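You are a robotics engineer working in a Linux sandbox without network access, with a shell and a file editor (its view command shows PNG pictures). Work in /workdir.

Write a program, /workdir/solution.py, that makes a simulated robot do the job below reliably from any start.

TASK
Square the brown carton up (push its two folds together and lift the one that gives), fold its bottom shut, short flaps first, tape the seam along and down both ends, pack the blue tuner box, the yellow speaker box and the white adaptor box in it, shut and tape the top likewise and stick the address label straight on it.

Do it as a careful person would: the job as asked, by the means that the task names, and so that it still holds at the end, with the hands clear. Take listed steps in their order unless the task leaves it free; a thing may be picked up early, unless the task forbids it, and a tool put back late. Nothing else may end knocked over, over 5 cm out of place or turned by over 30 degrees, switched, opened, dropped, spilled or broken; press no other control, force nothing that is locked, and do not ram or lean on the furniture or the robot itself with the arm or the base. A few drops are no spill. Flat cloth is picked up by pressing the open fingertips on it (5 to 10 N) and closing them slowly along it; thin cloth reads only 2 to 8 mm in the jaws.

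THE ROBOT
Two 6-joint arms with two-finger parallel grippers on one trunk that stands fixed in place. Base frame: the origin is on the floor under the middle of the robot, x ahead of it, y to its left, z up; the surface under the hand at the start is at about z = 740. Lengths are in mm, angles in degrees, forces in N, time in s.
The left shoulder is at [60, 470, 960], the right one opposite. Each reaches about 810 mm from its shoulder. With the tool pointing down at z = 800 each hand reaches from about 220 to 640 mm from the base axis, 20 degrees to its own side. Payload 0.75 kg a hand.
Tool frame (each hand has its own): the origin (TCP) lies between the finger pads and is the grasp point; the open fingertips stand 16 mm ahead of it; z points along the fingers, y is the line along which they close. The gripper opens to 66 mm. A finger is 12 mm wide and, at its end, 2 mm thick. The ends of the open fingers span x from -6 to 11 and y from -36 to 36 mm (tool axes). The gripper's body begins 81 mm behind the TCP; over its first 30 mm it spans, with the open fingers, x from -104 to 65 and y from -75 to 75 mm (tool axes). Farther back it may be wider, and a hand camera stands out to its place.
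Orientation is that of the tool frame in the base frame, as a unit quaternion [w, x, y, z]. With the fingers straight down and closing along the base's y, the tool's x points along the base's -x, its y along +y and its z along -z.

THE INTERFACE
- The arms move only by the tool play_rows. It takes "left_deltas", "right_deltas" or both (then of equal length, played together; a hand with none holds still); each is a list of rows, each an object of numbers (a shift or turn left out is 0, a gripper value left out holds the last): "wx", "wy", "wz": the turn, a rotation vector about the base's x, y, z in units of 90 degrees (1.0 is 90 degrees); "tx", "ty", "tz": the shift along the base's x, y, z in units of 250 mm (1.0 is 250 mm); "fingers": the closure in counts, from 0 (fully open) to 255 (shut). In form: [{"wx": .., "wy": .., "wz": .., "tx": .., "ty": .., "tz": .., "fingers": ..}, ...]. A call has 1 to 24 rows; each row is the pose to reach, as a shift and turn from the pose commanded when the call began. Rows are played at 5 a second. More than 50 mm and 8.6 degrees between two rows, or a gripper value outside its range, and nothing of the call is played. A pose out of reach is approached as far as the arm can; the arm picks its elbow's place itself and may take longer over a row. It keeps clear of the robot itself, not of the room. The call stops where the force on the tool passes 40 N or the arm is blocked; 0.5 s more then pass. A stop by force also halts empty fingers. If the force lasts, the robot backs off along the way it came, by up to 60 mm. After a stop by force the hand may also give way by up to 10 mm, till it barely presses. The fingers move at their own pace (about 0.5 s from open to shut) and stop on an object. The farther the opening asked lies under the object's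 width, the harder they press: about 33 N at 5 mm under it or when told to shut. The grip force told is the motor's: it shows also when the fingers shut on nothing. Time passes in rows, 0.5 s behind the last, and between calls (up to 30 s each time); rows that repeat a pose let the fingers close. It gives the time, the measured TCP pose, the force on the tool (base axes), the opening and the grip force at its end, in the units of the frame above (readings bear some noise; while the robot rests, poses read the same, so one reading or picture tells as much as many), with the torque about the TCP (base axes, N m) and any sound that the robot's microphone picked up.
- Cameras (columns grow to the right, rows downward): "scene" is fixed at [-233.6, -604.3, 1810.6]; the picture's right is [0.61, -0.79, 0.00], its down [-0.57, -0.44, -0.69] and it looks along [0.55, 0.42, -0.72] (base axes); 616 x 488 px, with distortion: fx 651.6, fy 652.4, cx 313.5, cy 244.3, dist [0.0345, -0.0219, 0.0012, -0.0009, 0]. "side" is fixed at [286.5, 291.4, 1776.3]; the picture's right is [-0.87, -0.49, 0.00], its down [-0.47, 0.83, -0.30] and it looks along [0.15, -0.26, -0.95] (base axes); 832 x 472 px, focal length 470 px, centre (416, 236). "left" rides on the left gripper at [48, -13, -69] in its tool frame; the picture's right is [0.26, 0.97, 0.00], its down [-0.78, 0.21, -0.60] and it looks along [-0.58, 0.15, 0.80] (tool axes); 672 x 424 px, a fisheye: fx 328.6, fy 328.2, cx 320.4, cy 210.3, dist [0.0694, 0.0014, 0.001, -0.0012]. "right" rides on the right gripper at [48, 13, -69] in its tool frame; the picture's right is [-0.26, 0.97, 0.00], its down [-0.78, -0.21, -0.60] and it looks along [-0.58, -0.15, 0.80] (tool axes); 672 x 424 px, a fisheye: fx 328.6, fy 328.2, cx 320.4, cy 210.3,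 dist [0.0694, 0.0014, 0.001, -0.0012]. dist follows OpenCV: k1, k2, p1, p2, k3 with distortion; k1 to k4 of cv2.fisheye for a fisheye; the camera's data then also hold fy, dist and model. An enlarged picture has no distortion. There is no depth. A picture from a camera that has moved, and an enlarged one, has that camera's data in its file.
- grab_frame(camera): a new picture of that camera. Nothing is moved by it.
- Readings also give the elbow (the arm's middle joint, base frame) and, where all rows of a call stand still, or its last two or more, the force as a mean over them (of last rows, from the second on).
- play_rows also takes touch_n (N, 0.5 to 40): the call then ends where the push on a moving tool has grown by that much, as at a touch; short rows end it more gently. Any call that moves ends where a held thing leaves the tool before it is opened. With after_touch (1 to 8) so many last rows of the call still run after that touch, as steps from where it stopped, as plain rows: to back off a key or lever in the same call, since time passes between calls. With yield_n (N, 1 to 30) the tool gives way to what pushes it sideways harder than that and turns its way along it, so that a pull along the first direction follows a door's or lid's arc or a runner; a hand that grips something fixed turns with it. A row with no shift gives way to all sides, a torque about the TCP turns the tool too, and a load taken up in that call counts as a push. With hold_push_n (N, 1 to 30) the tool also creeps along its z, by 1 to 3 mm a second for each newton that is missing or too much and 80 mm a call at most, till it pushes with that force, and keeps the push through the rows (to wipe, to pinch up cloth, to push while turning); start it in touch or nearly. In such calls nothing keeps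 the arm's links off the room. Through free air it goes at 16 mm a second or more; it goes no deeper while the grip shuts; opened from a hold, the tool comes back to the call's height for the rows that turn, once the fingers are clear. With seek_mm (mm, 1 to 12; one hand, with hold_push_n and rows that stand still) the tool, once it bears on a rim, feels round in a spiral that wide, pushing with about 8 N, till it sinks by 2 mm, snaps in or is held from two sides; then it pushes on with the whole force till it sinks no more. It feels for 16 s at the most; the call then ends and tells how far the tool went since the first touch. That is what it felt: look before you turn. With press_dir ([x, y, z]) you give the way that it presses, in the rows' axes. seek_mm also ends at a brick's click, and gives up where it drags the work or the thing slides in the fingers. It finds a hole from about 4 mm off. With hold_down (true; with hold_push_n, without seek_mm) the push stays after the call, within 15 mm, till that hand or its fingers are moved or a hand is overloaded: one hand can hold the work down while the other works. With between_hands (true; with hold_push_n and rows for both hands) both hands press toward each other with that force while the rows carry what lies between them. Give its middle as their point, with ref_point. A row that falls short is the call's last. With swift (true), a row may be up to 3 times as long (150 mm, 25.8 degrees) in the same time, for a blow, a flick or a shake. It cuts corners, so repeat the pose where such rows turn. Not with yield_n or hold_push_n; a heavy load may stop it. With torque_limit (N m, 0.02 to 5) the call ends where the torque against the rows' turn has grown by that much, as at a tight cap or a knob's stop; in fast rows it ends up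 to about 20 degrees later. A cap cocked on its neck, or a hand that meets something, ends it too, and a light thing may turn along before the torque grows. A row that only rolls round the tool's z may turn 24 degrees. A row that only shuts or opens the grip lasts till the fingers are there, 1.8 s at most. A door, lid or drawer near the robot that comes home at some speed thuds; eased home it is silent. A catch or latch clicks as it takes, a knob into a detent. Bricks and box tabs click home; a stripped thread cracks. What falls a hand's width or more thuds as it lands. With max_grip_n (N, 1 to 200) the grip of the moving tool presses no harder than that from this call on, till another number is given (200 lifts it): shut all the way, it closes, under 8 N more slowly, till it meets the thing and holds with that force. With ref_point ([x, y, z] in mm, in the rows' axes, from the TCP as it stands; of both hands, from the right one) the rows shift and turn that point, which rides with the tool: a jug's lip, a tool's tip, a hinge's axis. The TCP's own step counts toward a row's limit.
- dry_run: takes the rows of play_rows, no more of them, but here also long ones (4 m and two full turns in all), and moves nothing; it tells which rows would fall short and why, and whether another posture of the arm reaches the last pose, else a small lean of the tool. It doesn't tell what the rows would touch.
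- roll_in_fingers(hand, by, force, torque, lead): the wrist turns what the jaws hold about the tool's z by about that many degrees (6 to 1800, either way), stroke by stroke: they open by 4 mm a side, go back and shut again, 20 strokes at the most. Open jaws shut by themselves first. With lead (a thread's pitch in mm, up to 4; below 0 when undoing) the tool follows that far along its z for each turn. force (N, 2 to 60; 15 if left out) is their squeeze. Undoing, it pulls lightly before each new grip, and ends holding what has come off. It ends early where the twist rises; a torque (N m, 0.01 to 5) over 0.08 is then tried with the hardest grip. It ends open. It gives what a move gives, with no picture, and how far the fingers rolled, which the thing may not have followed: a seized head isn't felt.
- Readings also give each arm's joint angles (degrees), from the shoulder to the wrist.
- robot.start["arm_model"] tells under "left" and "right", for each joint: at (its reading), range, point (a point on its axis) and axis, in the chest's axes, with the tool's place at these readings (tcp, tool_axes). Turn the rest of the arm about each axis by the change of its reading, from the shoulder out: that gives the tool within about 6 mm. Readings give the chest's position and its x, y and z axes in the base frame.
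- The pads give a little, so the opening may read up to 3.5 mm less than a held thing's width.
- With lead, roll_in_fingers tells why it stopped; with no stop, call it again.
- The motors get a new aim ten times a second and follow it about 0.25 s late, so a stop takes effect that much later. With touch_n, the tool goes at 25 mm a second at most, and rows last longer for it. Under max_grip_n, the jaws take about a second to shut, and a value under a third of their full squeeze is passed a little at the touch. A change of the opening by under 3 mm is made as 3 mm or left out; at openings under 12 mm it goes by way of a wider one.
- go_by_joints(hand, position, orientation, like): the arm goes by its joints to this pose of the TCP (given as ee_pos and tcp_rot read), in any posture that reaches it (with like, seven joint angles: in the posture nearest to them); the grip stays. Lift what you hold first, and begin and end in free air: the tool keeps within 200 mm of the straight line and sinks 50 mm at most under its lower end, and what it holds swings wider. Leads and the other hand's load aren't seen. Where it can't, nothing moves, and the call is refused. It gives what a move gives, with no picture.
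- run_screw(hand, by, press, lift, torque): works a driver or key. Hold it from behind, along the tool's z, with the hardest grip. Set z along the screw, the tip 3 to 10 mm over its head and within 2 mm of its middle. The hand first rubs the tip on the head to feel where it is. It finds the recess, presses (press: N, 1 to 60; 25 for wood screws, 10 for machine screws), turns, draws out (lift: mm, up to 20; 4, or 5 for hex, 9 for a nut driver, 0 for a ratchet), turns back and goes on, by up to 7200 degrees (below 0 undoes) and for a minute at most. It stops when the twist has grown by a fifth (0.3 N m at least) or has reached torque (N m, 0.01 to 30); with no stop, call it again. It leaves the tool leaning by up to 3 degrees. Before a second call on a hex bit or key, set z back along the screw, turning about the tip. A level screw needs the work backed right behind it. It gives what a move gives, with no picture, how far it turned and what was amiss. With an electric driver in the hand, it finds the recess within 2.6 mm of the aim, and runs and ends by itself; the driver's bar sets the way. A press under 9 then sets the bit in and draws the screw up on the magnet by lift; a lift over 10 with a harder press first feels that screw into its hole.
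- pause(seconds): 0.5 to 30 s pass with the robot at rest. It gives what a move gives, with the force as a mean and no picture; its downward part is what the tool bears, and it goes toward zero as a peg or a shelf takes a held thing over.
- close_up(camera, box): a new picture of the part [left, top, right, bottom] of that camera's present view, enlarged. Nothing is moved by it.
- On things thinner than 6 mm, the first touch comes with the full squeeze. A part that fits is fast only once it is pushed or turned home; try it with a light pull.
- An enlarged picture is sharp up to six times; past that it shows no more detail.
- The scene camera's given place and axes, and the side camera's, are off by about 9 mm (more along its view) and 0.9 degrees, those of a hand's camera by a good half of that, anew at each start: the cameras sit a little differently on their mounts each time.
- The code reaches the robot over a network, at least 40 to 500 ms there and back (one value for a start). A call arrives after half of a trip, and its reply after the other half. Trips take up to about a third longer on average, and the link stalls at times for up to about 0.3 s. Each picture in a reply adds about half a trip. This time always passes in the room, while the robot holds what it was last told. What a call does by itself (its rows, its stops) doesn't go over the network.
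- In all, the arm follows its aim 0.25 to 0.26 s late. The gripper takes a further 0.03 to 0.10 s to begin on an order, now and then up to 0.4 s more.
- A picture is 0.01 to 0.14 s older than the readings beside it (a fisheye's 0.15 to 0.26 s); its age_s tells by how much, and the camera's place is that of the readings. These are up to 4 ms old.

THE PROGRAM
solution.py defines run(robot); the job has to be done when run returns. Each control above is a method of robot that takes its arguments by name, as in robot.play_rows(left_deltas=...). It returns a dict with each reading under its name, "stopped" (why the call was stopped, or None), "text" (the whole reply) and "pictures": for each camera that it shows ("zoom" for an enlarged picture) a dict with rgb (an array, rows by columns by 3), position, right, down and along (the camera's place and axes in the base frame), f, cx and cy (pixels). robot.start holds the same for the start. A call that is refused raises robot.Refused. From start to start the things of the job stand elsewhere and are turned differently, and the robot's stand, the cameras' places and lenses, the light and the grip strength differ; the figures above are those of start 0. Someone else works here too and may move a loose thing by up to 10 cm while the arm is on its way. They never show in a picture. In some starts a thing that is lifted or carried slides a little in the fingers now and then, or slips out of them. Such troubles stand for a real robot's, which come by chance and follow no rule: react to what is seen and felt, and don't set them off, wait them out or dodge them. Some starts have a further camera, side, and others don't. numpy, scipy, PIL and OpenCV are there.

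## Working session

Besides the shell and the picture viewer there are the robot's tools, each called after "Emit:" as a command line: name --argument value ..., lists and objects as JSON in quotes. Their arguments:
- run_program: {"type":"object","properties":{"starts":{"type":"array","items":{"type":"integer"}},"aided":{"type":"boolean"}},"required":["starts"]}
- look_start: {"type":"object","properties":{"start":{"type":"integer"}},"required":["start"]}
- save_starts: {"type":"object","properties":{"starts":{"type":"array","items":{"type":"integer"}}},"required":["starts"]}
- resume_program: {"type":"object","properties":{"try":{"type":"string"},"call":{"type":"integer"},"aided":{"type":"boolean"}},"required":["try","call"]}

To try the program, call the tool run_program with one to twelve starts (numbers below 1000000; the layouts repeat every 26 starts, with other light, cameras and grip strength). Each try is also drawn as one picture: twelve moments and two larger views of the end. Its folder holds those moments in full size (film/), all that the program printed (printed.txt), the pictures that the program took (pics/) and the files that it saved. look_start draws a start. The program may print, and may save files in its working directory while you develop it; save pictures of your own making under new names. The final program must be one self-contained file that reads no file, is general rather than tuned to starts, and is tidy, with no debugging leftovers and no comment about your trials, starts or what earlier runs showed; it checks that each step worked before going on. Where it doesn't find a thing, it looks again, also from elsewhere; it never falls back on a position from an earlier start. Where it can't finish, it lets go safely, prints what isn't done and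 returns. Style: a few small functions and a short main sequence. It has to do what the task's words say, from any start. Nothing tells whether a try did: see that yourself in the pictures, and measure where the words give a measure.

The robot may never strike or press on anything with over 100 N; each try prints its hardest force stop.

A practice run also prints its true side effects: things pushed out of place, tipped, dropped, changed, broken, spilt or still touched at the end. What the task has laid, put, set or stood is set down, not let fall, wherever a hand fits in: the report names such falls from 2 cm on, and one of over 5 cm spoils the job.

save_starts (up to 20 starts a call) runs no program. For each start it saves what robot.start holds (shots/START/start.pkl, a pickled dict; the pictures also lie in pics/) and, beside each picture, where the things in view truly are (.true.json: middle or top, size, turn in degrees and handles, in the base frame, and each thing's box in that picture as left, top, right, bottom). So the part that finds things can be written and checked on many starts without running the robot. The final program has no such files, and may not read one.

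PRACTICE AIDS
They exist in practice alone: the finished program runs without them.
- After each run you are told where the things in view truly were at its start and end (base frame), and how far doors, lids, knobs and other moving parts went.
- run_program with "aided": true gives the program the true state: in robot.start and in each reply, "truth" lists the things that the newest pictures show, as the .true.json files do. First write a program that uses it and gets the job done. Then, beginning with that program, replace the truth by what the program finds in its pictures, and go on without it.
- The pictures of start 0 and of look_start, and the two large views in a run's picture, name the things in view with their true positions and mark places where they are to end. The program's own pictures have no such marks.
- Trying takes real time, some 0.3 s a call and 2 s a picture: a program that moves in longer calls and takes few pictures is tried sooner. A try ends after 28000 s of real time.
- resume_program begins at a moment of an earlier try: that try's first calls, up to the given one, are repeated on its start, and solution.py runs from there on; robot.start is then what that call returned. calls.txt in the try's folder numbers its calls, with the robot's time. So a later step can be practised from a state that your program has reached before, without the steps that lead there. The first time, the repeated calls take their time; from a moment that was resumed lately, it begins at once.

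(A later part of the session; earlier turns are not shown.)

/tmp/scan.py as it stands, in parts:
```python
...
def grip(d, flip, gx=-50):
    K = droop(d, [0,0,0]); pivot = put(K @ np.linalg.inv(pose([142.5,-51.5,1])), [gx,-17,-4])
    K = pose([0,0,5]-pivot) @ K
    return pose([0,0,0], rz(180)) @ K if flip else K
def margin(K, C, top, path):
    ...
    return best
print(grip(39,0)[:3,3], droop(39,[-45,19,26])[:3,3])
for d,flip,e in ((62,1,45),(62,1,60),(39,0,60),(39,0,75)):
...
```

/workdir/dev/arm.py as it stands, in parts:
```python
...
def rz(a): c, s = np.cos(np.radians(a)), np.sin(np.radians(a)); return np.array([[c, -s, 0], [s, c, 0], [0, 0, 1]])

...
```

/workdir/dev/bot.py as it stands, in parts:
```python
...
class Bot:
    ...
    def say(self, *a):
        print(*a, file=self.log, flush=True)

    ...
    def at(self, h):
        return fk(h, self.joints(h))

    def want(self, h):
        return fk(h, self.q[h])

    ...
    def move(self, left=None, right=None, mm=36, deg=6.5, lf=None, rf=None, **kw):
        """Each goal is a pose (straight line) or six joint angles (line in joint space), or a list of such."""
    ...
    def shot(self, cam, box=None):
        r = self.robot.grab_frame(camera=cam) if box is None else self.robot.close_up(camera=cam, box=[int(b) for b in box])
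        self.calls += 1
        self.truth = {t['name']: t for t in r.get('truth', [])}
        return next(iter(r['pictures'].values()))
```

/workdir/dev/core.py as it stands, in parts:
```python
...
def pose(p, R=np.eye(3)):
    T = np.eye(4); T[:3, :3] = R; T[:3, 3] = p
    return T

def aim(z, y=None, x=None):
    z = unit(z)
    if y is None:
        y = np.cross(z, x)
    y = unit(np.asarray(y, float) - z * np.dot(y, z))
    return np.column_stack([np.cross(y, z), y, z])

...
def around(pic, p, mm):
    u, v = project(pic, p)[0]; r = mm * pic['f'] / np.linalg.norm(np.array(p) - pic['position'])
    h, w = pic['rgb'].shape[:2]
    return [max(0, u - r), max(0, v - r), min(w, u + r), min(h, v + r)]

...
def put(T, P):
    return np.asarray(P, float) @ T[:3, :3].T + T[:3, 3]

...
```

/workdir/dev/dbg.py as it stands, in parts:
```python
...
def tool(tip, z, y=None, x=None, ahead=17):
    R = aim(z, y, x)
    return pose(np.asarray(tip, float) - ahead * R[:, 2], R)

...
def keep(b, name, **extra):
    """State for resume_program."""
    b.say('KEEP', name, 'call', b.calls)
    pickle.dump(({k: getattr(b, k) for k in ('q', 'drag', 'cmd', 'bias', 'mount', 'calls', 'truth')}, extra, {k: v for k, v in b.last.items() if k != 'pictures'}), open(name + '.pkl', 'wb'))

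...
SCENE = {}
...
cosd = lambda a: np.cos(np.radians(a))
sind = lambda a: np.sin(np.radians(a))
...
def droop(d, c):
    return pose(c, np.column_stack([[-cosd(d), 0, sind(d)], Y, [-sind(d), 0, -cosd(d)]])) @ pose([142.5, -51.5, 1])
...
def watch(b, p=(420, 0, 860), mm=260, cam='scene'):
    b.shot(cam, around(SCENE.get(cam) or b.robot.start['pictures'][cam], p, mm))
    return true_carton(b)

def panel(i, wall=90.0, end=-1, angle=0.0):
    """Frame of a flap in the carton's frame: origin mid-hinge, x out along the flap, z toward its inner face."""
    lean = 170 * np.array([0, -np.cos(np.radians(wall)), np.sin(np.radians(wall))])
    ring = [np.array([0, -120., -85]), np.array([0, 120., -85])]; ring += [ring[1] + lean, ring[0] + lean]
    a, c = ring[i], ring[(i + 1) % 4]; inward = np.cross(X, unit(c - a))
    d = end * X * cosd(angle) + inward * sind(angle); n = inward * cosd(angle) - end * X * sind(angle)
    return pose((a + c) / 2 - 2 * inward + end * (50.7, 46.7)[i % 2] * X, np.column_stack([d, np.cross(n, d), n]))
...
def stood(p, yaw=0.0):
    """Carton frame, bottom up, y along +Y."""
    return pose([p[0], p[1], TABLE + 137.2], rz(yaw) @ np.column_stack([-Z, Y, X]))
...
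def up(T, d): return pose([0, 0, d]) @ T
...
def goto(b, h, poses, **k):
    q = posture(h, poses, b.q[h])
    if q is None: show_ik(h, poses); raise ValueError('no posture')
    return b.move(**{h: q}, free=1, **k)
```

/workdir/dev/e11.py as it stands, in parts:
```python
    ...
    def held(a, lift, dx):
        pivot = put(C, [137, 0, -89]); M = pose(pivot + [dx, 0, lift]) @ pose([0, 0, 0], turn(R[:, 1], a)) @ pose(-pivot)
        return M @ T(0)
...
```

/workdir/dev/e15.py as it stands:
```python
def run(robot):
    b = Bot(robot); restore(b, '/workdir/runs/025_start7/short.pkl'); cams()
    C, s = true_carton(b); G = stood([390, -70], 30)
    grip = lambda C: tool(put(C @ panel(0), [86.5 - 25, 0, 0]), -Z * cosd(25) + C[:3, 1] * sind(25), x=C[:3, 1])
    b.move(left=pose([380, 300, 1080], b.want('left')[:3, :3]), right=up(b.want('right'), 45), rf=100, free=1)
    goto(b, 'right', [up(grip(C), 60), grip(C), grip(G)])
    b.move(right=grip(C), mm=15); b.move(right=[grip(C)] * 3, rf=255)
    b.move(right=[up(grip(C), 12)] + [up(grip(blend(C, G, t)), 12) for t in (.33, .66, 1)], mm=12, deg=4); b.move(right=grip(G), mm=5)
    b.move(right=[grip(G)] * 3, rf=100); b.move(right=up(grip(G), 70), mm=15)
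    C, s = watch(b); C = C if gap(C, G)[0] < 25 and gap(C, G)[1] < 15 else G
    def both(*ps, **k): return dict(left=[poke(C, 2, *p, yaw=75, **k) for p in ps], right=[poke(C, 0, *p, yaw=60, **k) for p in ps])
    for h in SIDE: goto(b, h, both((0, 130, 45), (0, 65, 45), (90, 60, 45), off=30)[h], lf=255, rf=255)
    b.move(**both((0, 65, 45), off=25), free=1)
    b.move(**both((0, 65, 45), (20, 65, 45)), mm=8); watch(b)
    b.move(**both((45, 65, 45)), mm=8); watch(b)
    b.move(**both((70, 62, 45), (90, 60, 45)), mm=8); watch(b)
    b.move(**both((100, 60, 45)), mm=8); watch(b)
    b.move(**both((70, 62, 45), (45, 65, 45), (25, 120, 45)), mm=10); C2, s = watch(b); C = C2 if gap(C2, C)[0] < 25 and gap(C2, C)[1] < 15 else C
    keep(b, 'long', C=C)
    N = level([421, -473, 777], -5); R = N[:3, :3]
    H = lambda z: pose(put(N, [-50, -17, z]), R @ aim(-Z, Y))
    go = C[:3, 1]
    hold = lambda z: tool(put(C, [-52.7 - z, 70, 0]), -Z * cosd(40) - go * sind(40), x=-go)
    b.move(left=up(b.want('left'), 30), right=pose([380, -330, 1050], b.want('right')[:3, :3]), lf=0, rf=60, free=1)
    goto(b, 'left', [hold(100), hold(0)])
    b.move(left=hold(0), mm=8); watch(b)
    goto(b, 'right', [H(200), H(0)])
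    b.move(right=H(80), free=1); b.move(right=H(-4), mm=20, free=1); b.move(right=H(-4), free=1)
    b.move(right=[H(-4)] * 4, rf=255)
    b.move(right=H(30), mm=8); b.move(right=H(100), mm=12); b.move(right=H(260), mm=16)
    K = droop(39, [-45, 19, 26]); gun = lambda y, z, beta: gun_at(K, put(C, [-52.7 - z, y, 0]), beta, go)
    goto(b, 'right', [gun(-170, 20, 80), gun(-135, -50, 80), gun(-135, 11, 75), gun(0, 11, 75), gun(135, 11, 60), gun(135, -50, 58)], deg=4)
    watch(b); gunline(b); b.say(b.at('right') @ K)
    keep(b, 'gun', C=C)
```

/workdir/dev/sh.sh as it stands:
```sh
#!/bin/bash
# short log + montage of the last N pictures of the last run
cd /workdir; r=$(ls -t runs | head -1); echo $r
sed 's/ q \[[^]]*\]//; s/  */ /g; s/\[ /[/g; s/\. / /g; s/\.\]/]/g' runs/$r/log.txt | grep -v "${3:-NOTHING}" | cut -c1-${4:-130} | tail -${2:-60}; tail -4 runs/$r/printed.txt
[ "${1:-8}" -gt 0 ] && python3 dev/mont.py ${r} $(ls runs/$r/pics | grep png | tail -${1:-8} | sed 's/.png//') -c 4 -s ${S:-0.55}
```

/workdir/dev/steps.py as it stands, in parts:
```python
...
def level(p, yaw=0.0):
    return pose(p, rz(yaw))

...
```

```bash
cd /workdir/dev; sed -i 's/-Z \* cosd(40) - go \* sind(40), x=-go)/-Z * cosd(43) - go * sind(43), x=go)/; s/-52.7 - z, 70, 0/-52.7 - z, 85, 0/' e15.py;  ./mk.sh core.py arm.py see.py bot.py steps.py dbg.py e15.py; python3 fake.py | grep '#\|Err\|ik' | tail -n +18
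```

```text
  #159 n=27 l q [58.  9. 92.  3. 36. -4.] low 306 tip 279 white 288 | 295
  #160 n=13 l q [ 58.  15. 103.   5.  18.  -6.] low 206 tip 184 white 207 | 302
  #162 n=16 r q [ -3.  -7. 114.   0.  73.   2.] low 294 tip 220 feeder 170 | 395
  #163 n=4 r q [ -3.   5. 126.   0.  49.   2.] low 183 tip 100 feeder 104 | 391
  #164 n=5 r q [ -3.  18. 130.  -0.  32.   2.] low 99 tip 16 feeder 75 | 396
  #165 n=1 r q [ -3.  18. 130.  -0.  32.   2.] low 99 tip 16 feeder 75 | 396
  #166 n=4 r q [ -3.  18. 130.   0.  32.   2.] low 99 tip 16 feeder 75 | 396
  #167 n=5 r q [ -3.  12. 129.   0.  39.   2.] low 106 tip 23 feeder 79 | 392
  #168 n=6 r q [ -3.   2. 125.  -0.  53.   2.] low 145 tip 62 feeder 100 | 392
  #169 n=10 r q [ -3.  -9. 105.  -0.  84.   2.] low 219 tip 136 feeder 133 | 396
  ik [ 482. -211. 1146.] [ 73.  29. -62.] [  36.   -3.   92.  -16.   42. -172.]
  ik [ 465. -181. 1076.] [ 73.  29. -62.] [  42.   -1.  103.  -30.   32. -154.]
  ik [ 456. -166. 1137.] [ 75.  25. -61.] [  46.   -1.   92.  -32.   45. -158.]
  ik [ 389.  -49. 1137.] [ 75.  25. -61.] [  64.   10.   77.  -42.   59. -141.]
  ik [ 296.  111. 1125.] [ 83.  12. -55.] None
  ik [ 293.  117. 1062.] [ 84.  10. -53.] NoneTraceback (most recent call last):
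  File "/workdir/dev/fake.py", line 44, in <module>
    S.run(fake)
    ~~~~~^^^^^^
  File "/workdir/solution.py", line 601, in run
    goto(b, 'right', [gun(-170, 20, 80), gun(-135, -50, 80), gun(-135, 11, 75), gun(0, 11, 75), gun(135, 11, 60), gun(135, -50, 58)], deg=4)
    ~~~~^^^^^^^^^^^^^^^^^^^^^^^^^^^^^^^^^^^^^^^^^^^^^^^^^^^^^^^^^^^^^^^^^^^^^^^^^^^^^^^^^^^^^^^^^^^^^^^^^^^^^^^^^^^^^^^^^^^^^^^^^^^^^^^^^^^^
  File "/workdir/solution.py", line 568, in goto
    if q is None: show_ik(h, poses); raise ValueError('no posture')
                                     ^^^^^^^^^^^^^^^^^^^^^^^^^^^^^^
ValueError: no posture
```

```bash
cd /workdir/dev; python3 - <<'E'
s=open('/tmp/scan.py').read()
s=s[:s.index('print(grip(39')]+'''
for d,flip in ((39,0),(20,0),(0,0),(-20,0),(20,1),(0,1),(-20,1)):
  K=grip(d,flip); print(d,flip); e=55
  path=[(-150,-50,75),(-135,-50,75),(-135,11,75),(-60,11,72),(0,11,70),(70,11,65),(135,11,e+3),(135,-50,e),(150,-50,e)]
  for top in (930,845):
    for x0,y0 in ((400,-40),(400,20),(450,20)):
        print(top,x0,'%4d'%y0,' '.join('%4.0f%s'%(m,' ' if s==0 else '*') if m>-99 else '   . ' for m,s in (margin(K,stood([x0,y0],yaw),top,path) for yaw in range(0,131,10))))
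'''
open('/tmp/scan.py','w').write(s)
E
python3 /tmp/scan.py
```

```text
39 0
930 400  -40    .     .     .     .     .    -5*  -24*  -36*  -39   -23     .     .     .     . 
930 400   20    .     .     .     .     .     .   -15*  -28*  -35     .     .     .     .     . 
930 450   20    .     .     .     .     .     .   -18*  -28*    .     .     .     .     .     . 
845 400  -40    .     .     .     .    11    -6*  -38*  -49*  -54*  -55*    3     .     .     . 
845 400   20    .     .     .     .     .     8*  -21*  -38*  -45*  -48*    .     .     .     . 
845 450   20    .     .     .     .     .    -1*  -24*  -36*  -42*    .     .     .     .     . 
20 0
930 400  -40    .     .     .    11     0   -70   -78     2     3     5    12     .     .     . 
930 400   20    .     .     .     .     6   -59   -68   -79*    4    -2     .     .     .     . 
930 450   20    .     .     .     .     .   -57   -67   -71*  -40     .     .     .     .     . 
845 400  -40    .     .     .    15     5   -36   -62   -66   -30     2    22     9     .     . 
845 400   20    .     .     .     .     9    -4   -71   -75   -41    -3    12     .     .     . 
845 450   20    .     .     .     .     3     0    -1   -67   -21    10     .     .     .     . 
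0 0
930 400  -40    .     .    12    24     5   -24   -43   -21     3    27    17     .     .     . 
930 400   20    .     .     .     7    15   -13   -40   -25    -0    20     .     .     .     . 
930 450   20    .     .     .     .     8   -27   -44   -13    12     .     .     .     .     . 
845 400  -40    .     .     8    19     7   -10   -25   -18     1    23    14     .     .     . 
845 400   20    .     .     .     4    13    -3   -22   -21    -1    17     3     .     .     . 
845 450   20    .     .     .     0     9   -11   -31   -11     8     2     .     .     .     . 
-20 0
930 400  -40    .     3    18    13     2   -12   -11     4    20    21     9     .     .     . 
930 400   20    .     .     .    15     7    -7   -14     2    17    13     .     .     .     . 
930 450   20    .     .     .    12     3   -13    -6     9    12     .     .     .     .     . 
845 400  -40    .    -6    10    12     5    -6   -11     3    19    12     1     .     .     . 
845 400   20    .     .     .     6     8    -2   -13     1    15     5     .     .     .     . 
845 450   20    .     .     .     4     5    -7    -6     8     4     .     .     .     .     . 
20 1
930 400  -40    .     .     .    11     0     3*    3     2     3     5*   12     .     .     . 
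930 400   20    .     .     .     .     6    -4     6     6     4     1*    .     .     .     . 
930 450   20    .     .     .     .     .     2     7     4    -2*    .     .     .     .     . 
845 400  -40    .     .     .    15     5     5     4     7    11*   15*   22*    9*    .     . 
845 400   20    .     .     .     .     9    -1    -0     3     7*   12*   12*    .     .     . 
845 450   20    .     .     .     .     3     0    -1     2*    8*   10*    .     .     .     . 
0 1
930 400  -40    .     .    12    24    19    19    20    22    25*   27*   17*    .     .     . 
930 400   20    .     .     .     7    18    16    17    19    22    20*    .     .     .     . 
930 450   20    .     .     .     .    15    14    15    18    19*    .     .     .     .     . 
845 400  -40    .     .     8    21    30    35    36    37    31    24*   14*    .     .     . 
845 400   20    .     .     .     4    19    29    31    33    26    17*    3*    .     .     . 
845 450   20    .     .     .     0    18    28    29    26    17     2*    .     .     .     . 
-20 1
930 400  -40    .     3    18    28    36    38    36    34    29    21     9*    .     .     . 
930 400   20    .     .     .    15    26    34    38    31    23    13     .     .     .     . 
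930 450   20    .     .     .    12    24    32    31    23    12     .     .     .     .     . 
845 400  -40    .    -6    10    18    24    26    27    23    18    12     1*    .     .     . 
845 400   20    .     .     .     6    16    23    27    22    15     5     .     .     .     . 
845 450   20    .     .     .     4    15    22    21    14     4     .     .     .     .     . 
```

```bash
cd /workdir/dev
cat >> dbg.py <<'E'
def gun_grip(d, gx=-50):
    """Roller frame in the tool, flipped grip."""
    K = droop(d, [0, 0, 0]); pivot = put(K @ np.linalg.inv(pose([142.5, -51.5, 1])), [gx, -17, -4])
    return pose([0, 0, 0], rz(180)) @ pose([0, 0, 5] - pivot) @ K
def gunline(b, h='right'):
    g = b.truth.get('red tape gun'); I = np.linalg.inv(b.at(h))
    if g:
        c, k = put(I, g['centre']), put(I, g['handles'][0]); d = c - k
        b.say('   GUN', g['centre'], 'yaw', g['yaw'], 'tilt', g['tilt'], 'in tool', c, k, 'droop %.1f twist %.1f' % (np.degrees(np.arctan2(d[2], d[0])), np.degrees(np.arctan2(-d[1], np.hypot(d[0], d[2]))) - 10.3))
    o = [t for n, t in b.truth.items() if 'tape' in n and 'gun' not in n]
    if o: b.say('   OTHER', o)
E
python3 - <<'E'
s=open('e15.py').read()
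s=s.replace('stood([390, -70], 30)','stood([410, 0], 55)').replace('yaw=75, ','yaw=40, ').replace('yaw=60, ','yaw=30, ').replace(', 45)',', 40)')
s=s[:s.index("    N = level")]+'''    N = level([421, -473, 777], -5); R = N[:3, :3]
    H = lambda z: pose(put(N, [-50, -17, z]), R @ rz(-9) @ aim(-Z, -Y))
    go = C[:3, 1]
    hold = lambda z: tool(put(C, [-52.7 - z, 85, 0]), -Z * cosd(43) - go * sind(43), x=go)
    b.move(left=up(b.want('left'), 30), right=pose([380, -330, 1050], b.want('right')[:3, :3]), lf=0, rf=60, free=1)
    goto(b, 'left', [hold(100), hold(0)])
    b.move(left=hold(0), mm=8); watch(b)
    keep(b, 'held', C=C)
    def see(mm=200): b.shot('scene', around(SCENE['scene'], put(b.at('right'), [40, 0, 0]), mm)); gunline(b)
    goto(b, 'right', [H(200), H(0)])
    b.move(right=H(80), free=1); b.move(right=H(-4), mm=20, free=1); b.move(right=H(-4), free=1)
    b.move(right=[H(-4)] * 4, rf=255); see()
    b.move(right=H(30), mm=8); b.move(right=H(100), mm=12); b.move(right=H(300), mm=16); see()
    A = lambda e: pose([400, -330, 1150], aim(rz(40) @ [cosd(e), 0, sind(e)], x=rz(40) @ [sind(e), 0, -cosd(e)]))
    goto(b, 'right', [A(-60), A(0), A(60)], deg=5); see()
    for e in (-20, 20, 60, 20):
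        b.move(right=A(e), deg=4); see()
    keep(b, 'gun', C=C)
'''
open('e15.py','w').write(s)
E
./mk.sh core.py arm.py see.py bot.py steps.py dbg.py e15.py; python3 fake.py | grep '#\|Err\|ik' | tail -n +9
```

```text
  #145 n=7 l q [ 30.  22.  66.  34.  70. 119.] low 330 tip 314 white 270 | 123
  #146 n=10 r q [ 41.   0.  97.  32.  57. 124.] low 330 tip 314 feeder 283 | 190
  #147 n=2 l q [ 31.  23.  77.  37.  60. 112.] low 265 tip 249 white 218 r q [ 41.   4. 105.  38.  47. 116.] low 265 tip 249 feeder 228 | 180
  #148 n=6 l q [ 36.  23.  78.  36.  56. 117.] low 262 tip 246 white 213 r q [ 43.  12.  95.  36.  48. 119.] low 262 tip 246 feeder 222 | 97
  #150 n=4 l q [ 39.  24.  79.  36.  52. 118.] low 247 tip 231 white 201 r q [ 43.  17.  90.  36.  47. 119.] low 247 tip 231 feeder 213 | 60
  #152 n=7 l q [ 41.  27.  84.  39.  45. 114.] low 202 tip 186 white 163 r q [ 44.  23.  90.  39.  42. 115.] low 202 tip 186 feeder 184 | 38
  #154 n=2 l q [ 41.  28.  85.  40.  44. 113.] low 191 tip 176 white 154 r q [ 44.  23.  91.  41.  40. 113.] low 191 tip 176 feeder 177 | 39
  #156 n=14 l q [ 40.  22.  70.  31.  61. 126.] low 199 tip 183 white 161 r q [ 44.  15.  80.  31.  56. 128.] low 199 tip 183 feeder 182 | 55
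  #158 n=8 l q [ 40.  22.  64.  30.  66. 129.] low 313 tip 297 white 266 r q [  2.  -8. 110.  41.  76.  88.] low 309 tip 293 feeder 222 | 337
  #159 n=24 l q [ 65.   4.  99. -30.  42.  46.] low 306 tip 267 white 268 | 327
  #160 n=13 l q [ 65.  11. 110. -46.  28.  66.] low 206 tip 184 white 200 | 333
  #162 n=41 r q [  -3.   -7.  114.    0.   73. -169.] low 300 tip 220 feeder 166 | 431
  #163 n=4 r q [  -3.    5.  126.    0.   49. -169.] low 183 tip 100 feeder 101 | 425
  #164 n=5 r q [  -3.   18.  130.   -0.   32. -169.] low 99 tip 16 feeder 68 | 430
  #165 n=1 r q [  -3.   18.  130.   -0.   32. -169.] low 99 tip 16 feeder 68 | 430
  #166 n=4 r q [  -3.   18.  130.    0.   32. -169.] low 99 tip 16 feeder 68 | 430
  #168 n=5 r q [  -3.   12.  129.    0.   39. -169.] low 106 tip 23 feeder 70 | 426
  #169 n=6 r q [  -3.    2.  125.   -0.   53. -169.] low 145 tip 62 feeder 92 | 426
  #170 n=13 r q [  -3.   -9.   97.   -0.   92. -169.] low 218 tip 135 feeder 132 | 439
  #172 n=27 r q [ 16. -15.  94.  12.  74. -25.] low 405 tip 322 feeder 265 | 329
  #174 n=11 r q [  6. -31. 126.  64.  36. -72.] low 371 tip 371 feeder 314 | 329
  #176 n=11 r q [   6.  -19.  146.  144.   66. -150.] low 302 tip 302 feeder 259 | 329
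  #178 n=11 r q [  16.   13.  137.  166.  122. -166.] low 195 tip 195 feeder 162 | 309
  #180 n=11 r q [   6.  -19.  146.  144.   66. -150.] low 201 tip 201 feeder 174 | 329
```

```bash
cd /workdir/dev; python3 - <<'E'
s=open('e15.py').read()
s=s[:s.index("    A = lambda e")]+'''    A = lambda e: np.array([10, -30, 120, 0, -e, 0.])
    b.move(right=A(-75), deg=5, free=1); see()
    for e in (-20, 20, 60, 20):
        b.move(right=A(e), deg=4); see()
    keep(b, 'gun', C=C)
'''
open('e15.py','w').write(s)
E
./mk.sh core.py arm.py see.py bot.py steps.py dbg.py e15.py; python3 fake.py | grep '#\|Err\|ik' | tail -n 5
```

```text
  #172 n=32 r q [ 10. -30. 120.   0.  75.   0.] low 364 tip 298 feeder 266 | 382
  #174 n=14 r q [ 10. -30. 120.   0.  20.   0.] low 361 tip 302 feeder 261 | 381
  #176 n=10 r q [ 10. -30. 120.   0. -20.   0.] low 410 tip 410 feeder 344 | 411
  #178 n=11 r q [ 10. -30. 120.   0. -60.   0.] low 466 tip 466 feeder 421 | 442
  #180 n=11 r q [ 10. -30. 120.   0. -20.   0.] low 466 tip 466 feeder 413 | 411
```

Emit:
resume_program --try "025_start7" --call 135 --aided true

```text
start 7: the program ran to its end; ended at 355 s after 48 calls; force stops 2, the hardest at 46 N; side effects: spares gun is still touched; picture: runs/026_start7/film.png
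truly, at the start (base frame, mm): brown carton middle [391.0, 70.0, 742.0], turned -90.0 degrees; blue tuner box middle [547.0, 318.0, 768.0], turned -86.0 degrees; brown carton inside top [346.0, 70.0, 829.0], turned -90.0 degrees; yellow speaker box middle [452.0, 317.0, 766.0], turned -89.0 degrees; white adaptor box middle [352.0, 316.0, 772.0], turned -92.0 degrees; address label middle [513.0, -354.0, 823.0], turned -95.0 degrees; brown carton back wall middle [391.0, -100.0, 752.0], turned to 178.0 degrees (shut 90.0, open 0.0); brown carton back bottom flap middle [298.0, -100.0, 752.0], turned to 0.1 degrees (shut 90.0, open 0.0); brown carton right wall middle [392.0, -135.0, 745.0], turned to 2.0 degrees (shut 90.0, open 0.0); brown carton right bottom flap middle [302.0, -136.0, 745.0], turned to -0.1 degrees (shut 90.0, open 0.0); brown carton back top flap middle [485.0, -99.0, 752.0], turned to 0.1 degrees (shut 90.0, open 0.0); order board middle [442.0, 317.0, 744.0], turned -89.0 degrees; brown carton right top flap middle [482.0, -135.0, 745.0], turned to -0.1 degrees (shut 90.0, open 0.0); brown carton front bottom flap middle [297.0, 69.0, 742.0], turned to -0.0 degrees (shut 90.0, open 0.0); brown carton left wall middle [390.0, 105.0, 749.0], turned to 2.0 degrees (shut 90.0, open 0.0); brown carton left bottom flap middle [300.0, 105.0, 749.0], turned to 0.1 degrees (shut 90.0, open 0.0)
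truly, at the end (base frame, mm): brown carton middle [400.0, -104.0, 876.0], turned -15.0 degrees; blue tuner box middle [547.0, 318.0, 768.0], turned -86.0 degrees; brown carton inside top [423.0, -20.0, 921.0], turned -15.0 degrees; yellow speaker box middle [452.0, 317.0, 766.0], turned -89.0 degrees; white adaptor box middle [352.0, 316.0, 772.0], turned -92.0 degrees; address label middle [513.0, -354.0, 823.0], turned -95.0 degrees; red tape gun middle [450.0, -419.0, 1266.0], turned 29.0 degrees; brown carton left bottom flap middle [346.0, 1.0, 933.0], turned to 76.3 degrees (shut 90.0, open 0.0); brown carton back bottom flap middle [447.0, 63.0, 970.0], turned to -0.0 degrees (shut 90.0, open 0.0); brown carton left wall middle [306.0, 12.0, 876.0], turned to 89.5 degrees (shut 90.0, open 0.0); brown carton front bottom flap middle [400.0, -103.0, 970.0], turned to 1.0 degrees (shut 90.0, open 0.0); brown carton back wall middle [447.0, 63.0, 876.0], turned to 90.5 degrees (shut 90.0, open 0.0); brown carton right bottom flap middle [500.0, -41.0, 933.0], turned to 77.4 degrees (shut 90.0, open 0.0); brown carton left top flap middle [305.0, 12.0, 787.0], turned to -0.9 degrees (shut 90.0, open 0.0); brown carton back top flap middle [447.0, 63.0, 783.0], turned to 0.8 degrees (shut 90.0, open 0.0); brown carton right wall middle [541.0, -52.0, 876.0], turned to 89.5 degrees (shut 90.0, open 0.0)
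truly, parts that move: brown carton back wall turns from 90 (shut) to 0 (open) degrees: 178 at the start, 90.1 to 178 on the way, 90.5 at the end; brown carton back bottom flap turns from 90 (shut) to 0 (open) degrees: 0.1 at the start, -0.6 to 11.7 on the way, -0 at the end; brown carton right wall turns from 90 (shut) to 0 (open) degrees: 2 at the start, 2 to 89.9 on the way, 89.5 at the end; brown carton right bottom flap turns from 90 (shut) to 0 (open) degrees: -0.1 at the start, -0.2 to 143.5 on the way, 77.4 at the end; brown carton back top flap turns from 90 (shut) to 0 (open) degrees: 0.1 at the start, -0.4 to 11.2 on the way, 0.8 at the end; brown carton right top flap turns from 90 (shut) to 0 (open) degrees: -0.1 at the start, -1.4 to -0.1 on the way, -1.3 at the end; brown carton front bottom flap turns from 90 (shut) to 0 (open) degrees: -0 at the start, -2.6 to 11.6 on the way, 1 at the end; brown carton left wall turns from 90 (shut) to 0 (open) degrees: 2 at the start, 2 to 89.9 on the way, 89.5 at the end
```

```bash
cd /workdir/dev; S=0.5 ./sh.sh 14 70 'F \[-\?[0-9] -\?[0-9] -\?[0-9]\] gap 0' 130
```

```text
026_start7
 TRUE mid [380 -26 876] x [0 -0 -100] y [-1 100 -0] wall 87.7 b:-0 76 -1 78 t:- -1 0 -1 res 0.7
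 #136 t=255 l [381 300 1077] err [0.6 0.3 -3 ] [0.2 0.2 0.1] F [10 -1 3] gap 0.0 
 #136 t=255 r [381 -107 1081] err [-0.3 3 -5.7] [0.2 0.4 -0 ] F [1 1 -6] gap 40.0 
 #137 t=257 r [294 -33 1069] err [0.8 -1.6 5 ] [0 -0.2 -0.1] F [-0 -3 -0] gap 40.0 
 #138 t=259 r [294 -29 1007] err [0.1 1.7 2.8] [0.3 0 -0.3] F [1 1 4] gap 40.0 
 #139 t=260 r [293 -29 1006] err [-0.9 2.1 1.8] [0.3 -0 -0 ] F [1 -0 8] gap 2.3 
 #140 t=265 r [365 -76 1017] err [-0.6 -0.4 -0.2] [-0 -0.4 -0.4] F [-12 -12 -6] gap 2.3 
 #141 t=266 r [366 -75 1008] err [0.1 0.1 3.2] [0.1 -0.4 0.1] F [4 4 3] gap 2.3 
 #142 t=268 r [366 -75 1008] err [0.3 0.4 3.2] [0.1 -0.5 0.1] F [4 4 4] gap 40.4 
 #143 t=270 r [366 -75 1075] err [-0.2 0.2 0.2] [0.3 -0.5 -0.2] F [-14 -13 -8] gap 40.4 
 TRUE mid [415 -3 876] x [0 0 -100] y [-83 56 0] wall 87.6 b:-0 76 -1 78 t:1 -1 - -1 res 0.7
 #145 t=273 l [473 108 1074] err [-3.6 1.9 3.2] [-0 -0.1 0 ] F [-12 8 -5] gap 0.0 
 #148 t=279 l [464 81 997] err [15.8 16.7 -4.8] [0.9 -0.3 2 ] F [5 13 6] gap 0.0 
 #148 t=279 r [370 -72 1000] err [-4.2 -4.3 -1.6] [-0.7 0.2 0.4] F [-16 -20 1] gap 0.0 
 TRUE mid [421 4 877] x [-0 -0 -100] y [-80 60 -0] wall 89.9 b:11 77 11 78 t:-1 -1 3 - res 0.7
 #150 t=282 l [484 90 996] err [49.2 44.9 8.8] [0.4 -2.4 6.2] F [19 22 16] gap 0.0 
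 #150 t=282 r [382 -53 1000] err [-5.5 -5.2 12.1] [0.2 -0.6 0.8] F [-19 -28 10] gap 0.0 
 TRUE mid [438 18 876] x [-0 -0 -100] y [-74 67 0] wall 89.9 b:12 77 12 78 t:-6 -1 7 - res 0.6
 TRUE mid [450 24 876] x [-1 -1 -100] y [-72 69 -0] wall 89.9 b:9 77 11 78 t:-1 -1 11 - res 0.4
 TRUE mid [458 27 876] x [-0 -0 -100] y [-73 69 0] wall 89.8 b:6 77 11 78 t:-2 -1 6 - res 0.7
 TRUE mid [459 30 877] x [0 0 -100] y [-73 68 -0] wall 89.8 b:7 78 12 78 t:-2 -1 1 - res 0.8
KEEP long call 157
 #158 t=295 l [501 96 1035] err [-2.7 -5.3 8.2] [-0.9 -0.9 -0.5] F [-0 -0 -6] gap 66.0 
 #158 t=295 r [381 -328 1061] err [0.8 1.8 11.4] [1.2 -0.7 -0.3] F [1 1 -6] gap 50.7 
 #159 t=301 l [332 52 1046] err [0.1 -0.9 4.4] [-0.4 0.2 -0.1] F [6 -12 2] gap 66.0 
 #160 t=304 l [327 40 1022] err [-4.7 -12.3 80.6] [-3.1 -5.9 -5.1] F [-2 3 1] gap 66.0 stopped in row 11 (left hand): the force on
 TRUE mid [424 -20 876] x [-0 0 -100] y [-96 26 0] wall 89.8 b:1 76 9 77 t:2 -1 1 - res 0.6
KEEP held call 161
 #162 t=311 r [377 -420 990] err [1.7 -1.9 -5.7] [-0.5 -0.2 -1.5] F [0 0 3] gap 50.7 
 #163 t=315 r [372 -486 972] err [1.9 -0.4 -5.5] [0.7 -0.3 -1 ] F [-0 -0 3] gap 50.7 
 #164 t=317 r [370 -487 860] err [0.2 -1.6 2.7] [-0.1 -0.1 0.2] F [1 -1 5] gap 50.7 
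 #165 t=319 r [368 -485 772] err [-1.5 0.2 -1 ] [-0.1 -0.1 0.4] F [4 0 3] gap 50.7 
 #166 t=320 r [368 -485 771] err [-1.5 0.2 -1.5] [-0.1 -0.1 0 ] F [-4 0 3] gap 50.7 
 #167 t=322 r [367 -485 772] err [-2.7 0.3 -1.5] [-0 0.5 0.5] F [-8 1 2] gap 23.3 
 GUN [421.0, -472.0, 777.0] yaw -6.0 tilt 0 in tool [49.3 -25.5 -6 ] [-40.9 5.4 -5.1] droop -0.6 twist 8.6
 #169 t=324 r [369 -486 802] err [-0.8 -0.5 -4.7] [0.1 0.8 0.2] F [-0 2 -11] gap 21.8 
 #170 t=326 r [369 -487 873] err [-0.7 -1 -4.1] [0.3 0.9 -0.5] F [1 -0 -11] gap 21.8 
 #171 t=330 r [371 -486 1072] err [1.3 -0.8 -5.2] [0 1.4 -0.3] F [-1 -0 -10] gap 21.8 
 GUN [424.0, -480.0, 1037.0] yaw -14.0 tilt 50 in tool [50.6 -19.5 33.4] [-11.7 -1.6 -36 ] droop 48.1 twist 0.6
 #173 t=336 r [329 -438 1063] err [3.4 -0 -0.8] [0.2 0.2 -0 ] F [9 0 1] gap 21.8 
 #174 t=339 r [312 -425 1055] err [2.5 0.6 -1.2] [-0.2 0 -0.1] F [8 1 0] gap 21.8 
 GUN [286.0, -450.0, 1010.0] yaw -170.0 tilt 63 in tool [40.6 -19.6 36.2] [-21.2 -1.7 -33.2] droop 48.4 twist 0.6
 #176 t=343 r [442 -401 1177] err [-1.5 1.3 -4.1] [0.6 0.8 0.2] F [6 2 -0] gap 21.8 
 GUN [466.0, -414.0, 1120.0] yaw 13.0 tilt 118 in tool [45.8 -17.6 40.1] [-17.2 -0.6 -30.5] droop 48.3 twist -0.1
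 #178 t=347 r [444 -402 1312] err [0.8 0 -6 ] [0.7 1.2 0.4] F [2 2 -4] gap 21.8 
 GUN [490.0, -412.0, 1270.0] yaw 11.0 tilt 143 in tool [53.5 -18.4 27.4] [-24.7 -1.7 -25.5] droop 34.1 twist -0.2
 #180 t=350 r [359 -417 1419] err [2.1 0.9 -3.6] [0 0.9 1 ] F [1 1 -5] gap 21.8 
 GUN [395.0, -431.0, 1380.0] yaw 11.0 tilt 132 in tool [48 -21 -16.7] [-41.9 -3.4 11.1] droop -17.2 twist 0.3
 #182 t=354 r [442 -401 1317] err [-1.3 1.1 -0.6] [0.7 -0 0.3] F [5 1 -3] gap 21.7 
 GUN [450.0, -419.0, 1266.0] yaw 29.0 tilt 92 in tool [49.5 -19.4 -13.3] [-40 -2.3 15.1] droop -17.6 twist 0.0
KEEP gun call 183
/workdir/runs/026_start7 14 (1232, 976)
```

View /tmp/m.png

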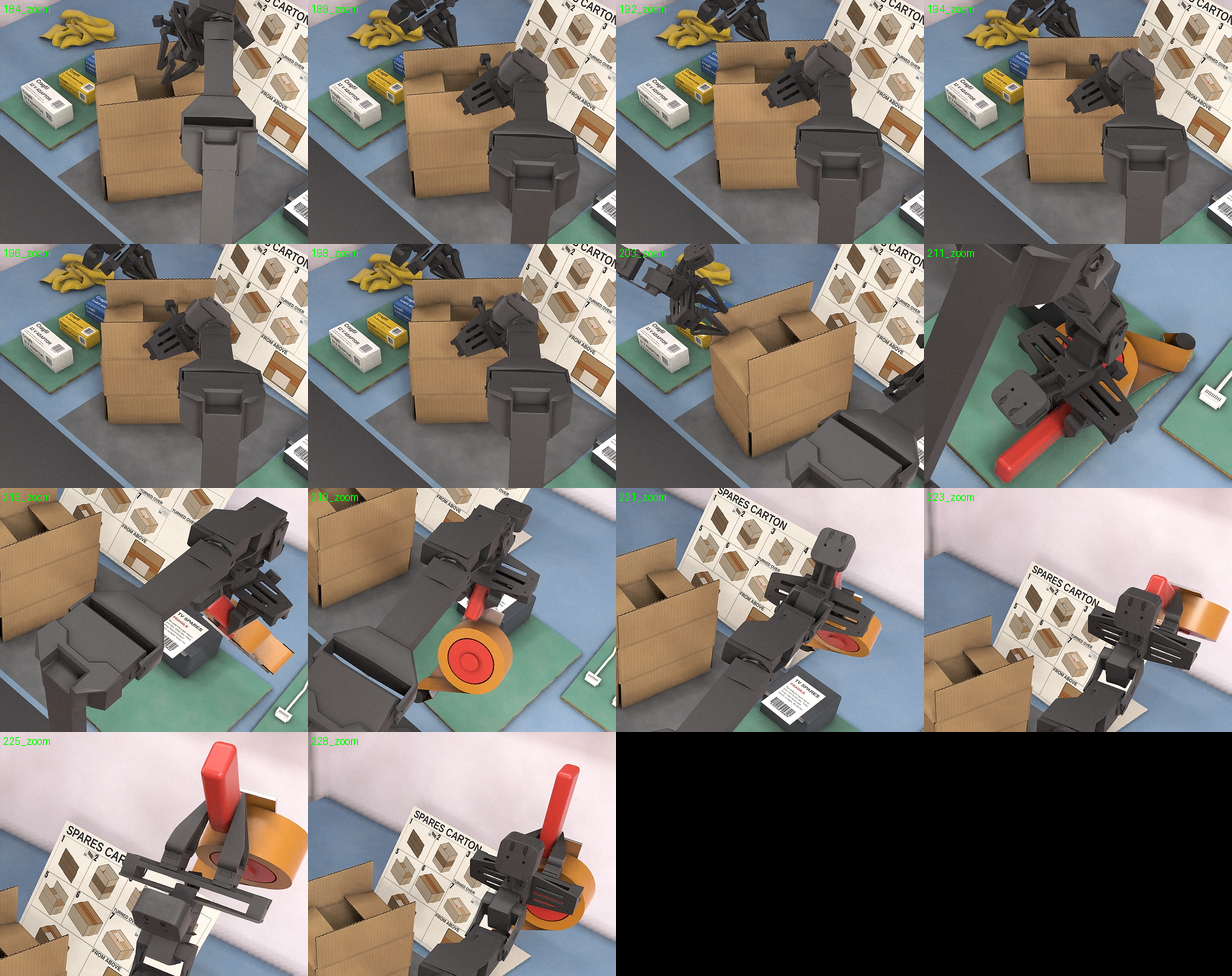

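```bash
cd /workdir/dev
python3 - <<'E'
s=open('e15.py').read()
a=s.index("    grip = lambda C")
s=s[:a]+'''    def nip(i, d): return tool(put(C @ panel(i), [-d, 0, 0]) + 6 * C[:3, 2], -Z * cosd(12) + C[:3, 2] * sind(12), x=-C[:3, 2])
    b.move(left=up(b.want('left'), 30), right=up(b.want('right'), 30), lf=0, rf=0, free=1)
    b.move(left=nip(1, -100), right=nip(3, -100), free=1)
    b.move(left=nip(1, -40), right=nip(3, -40), free=1)
    b.move(left=nip(1, 30), right=nip(3, 30), mm=10); watch(b)
    for f in (150, 200, 216):
        b.move(left=[nip(1, 30)] * 2, right=[nip(3, 30)] * 2, lf=f, rf=f); watch(b)
    b.move(left=[nip(1, 30)] * 3, right=[nip(3, 30)] * 3, lf=0, rf=0)
    b.move(left=nip(1, -100), right=nip(3, -100), mm=15); C, s = watch(b)
    keep(b, 'nipped')
'''+s[a:s.index("    def see(mm")]
s=s.replace("stood([410, 0], 55)","stood([410, 0], 48)").replace("yaw=40, ","yaw=50, ").replace("yaw=30, ","yaw=40, ")
open('e16.py','w').write(s)
E
./mk.sh core.py arm.py see.py bot.py steps.py dbg.py e16.py; python3 fake.py | grep '#\|Err\|ik' | cut -c1-170 | awk 'NR<6 || NR>16'
```

```text
  #136 n=1 l q [ 43.  15.  73.  26.  68. 129.] low 348 tip 319 white 296 r q [ 37.   9.  82.  30.  69. 121.] low 348 tip 319 feeder 279 | 133
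  #137 n=16 l q [ 53.  21.  65. -10.  86.  54.] low 351 tip 281 white 251 r q [49. 14. 76. -9. 82. 49.] low 351 tip 281 feeder 247 | 92
  #138 n=2 l q [ 53.  22.  76. -10.  75.  56.] low 291 tip 221 white 198 r q [49. 15. 86. -9. 71. 51.] low 291 tip 221 feeder 201 | 92
  #139 n=8 l q [ 53.  25.  84. -11.  64.  58.] low 221 tip 151 white 145 r q [ 49.  19.  94. -10.  59.  53.] low 221 tip 151 feeder 160 | 92
  #141 n=2 l q [ 53.  25.  84. -11.  64.  58.] low 221 tip 151 white 161 r q [ 49.  19.  94. -10.  59.  53.] low 221 tip 151 feeder 174 | 92
  #157 n=5 r q [ 44.  31.  45.  26. 104.  92.] low 315 tip 261 feeder 261 | 245
  #159 n=18 l q [ 31.  24.  63.  33.  69. 123.] low 330 tip 314 white 264 | 119
  #160 n=9 r q [ 42.   1.  96.  33.  58. 123.] low 330 tip 314 feeder 286 | 180
  #161 n=2 l q [ 32.  25.  75.  36.  58. 116.] low 265 tip 249 white 219 r q [ 42.   4. 104.  38.  48. 114.] low 265 tip 249 feeder 231 | 170
  #162 n=6 l q [ 37.  24.  77.  34.  54. 121.] low 262 tip 246 white 214 r q [ 43.  13.  94.  37.  49. 117.] low 262 tip 246 feeder 224 | 85
  #164 n=4 l q [ 40.  24.  79.  34.  50. 122.] low 247 tip 231 white 203 r q [ 43.  18.  89.  37.  49. 117.] low 247 tip 231 feeder 213 | 48
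  #166 n=7 l q [ 42.  26.  84.  37.  43. 118.] low 202 tip 186 white 165 r q [ 44.  23.  89.  40.  44. 112.] low 202 tip 186 feeder 183 | 38
  #168 n=2 l q [ 42.  27.  85.  38.  42. 116.] low 191 tip 176 white 155 r q [ 44.  24.  90.  42.  43. 110.] low 191 tip 176 feeder 177 | 38
  #170 n=14 l q [ 40.  22.  70.  30.  59. 130.] low 199 tip 183 white 162 r q [ 43.  16.  79.  32.  58. 125.] low 199 tip 183 feeder 181 | 43
  #172 n=9 l q [ 40.  22.  64.  28.  64. 133.] low 313 tip 297 white 266 r q [  2.  -7. 109.  41.  78.  85.] low 309 tip 293 feeder 222 | 333
  #173 n=25 l q [ 61.   2. 102. -21.  37.  31.] low 306 tip 272 white 270 | 339
  #174 n=13 l q [ 61.   9. 113. -38.  21.  50.] low 206 tip 184 white 186 | 348
```

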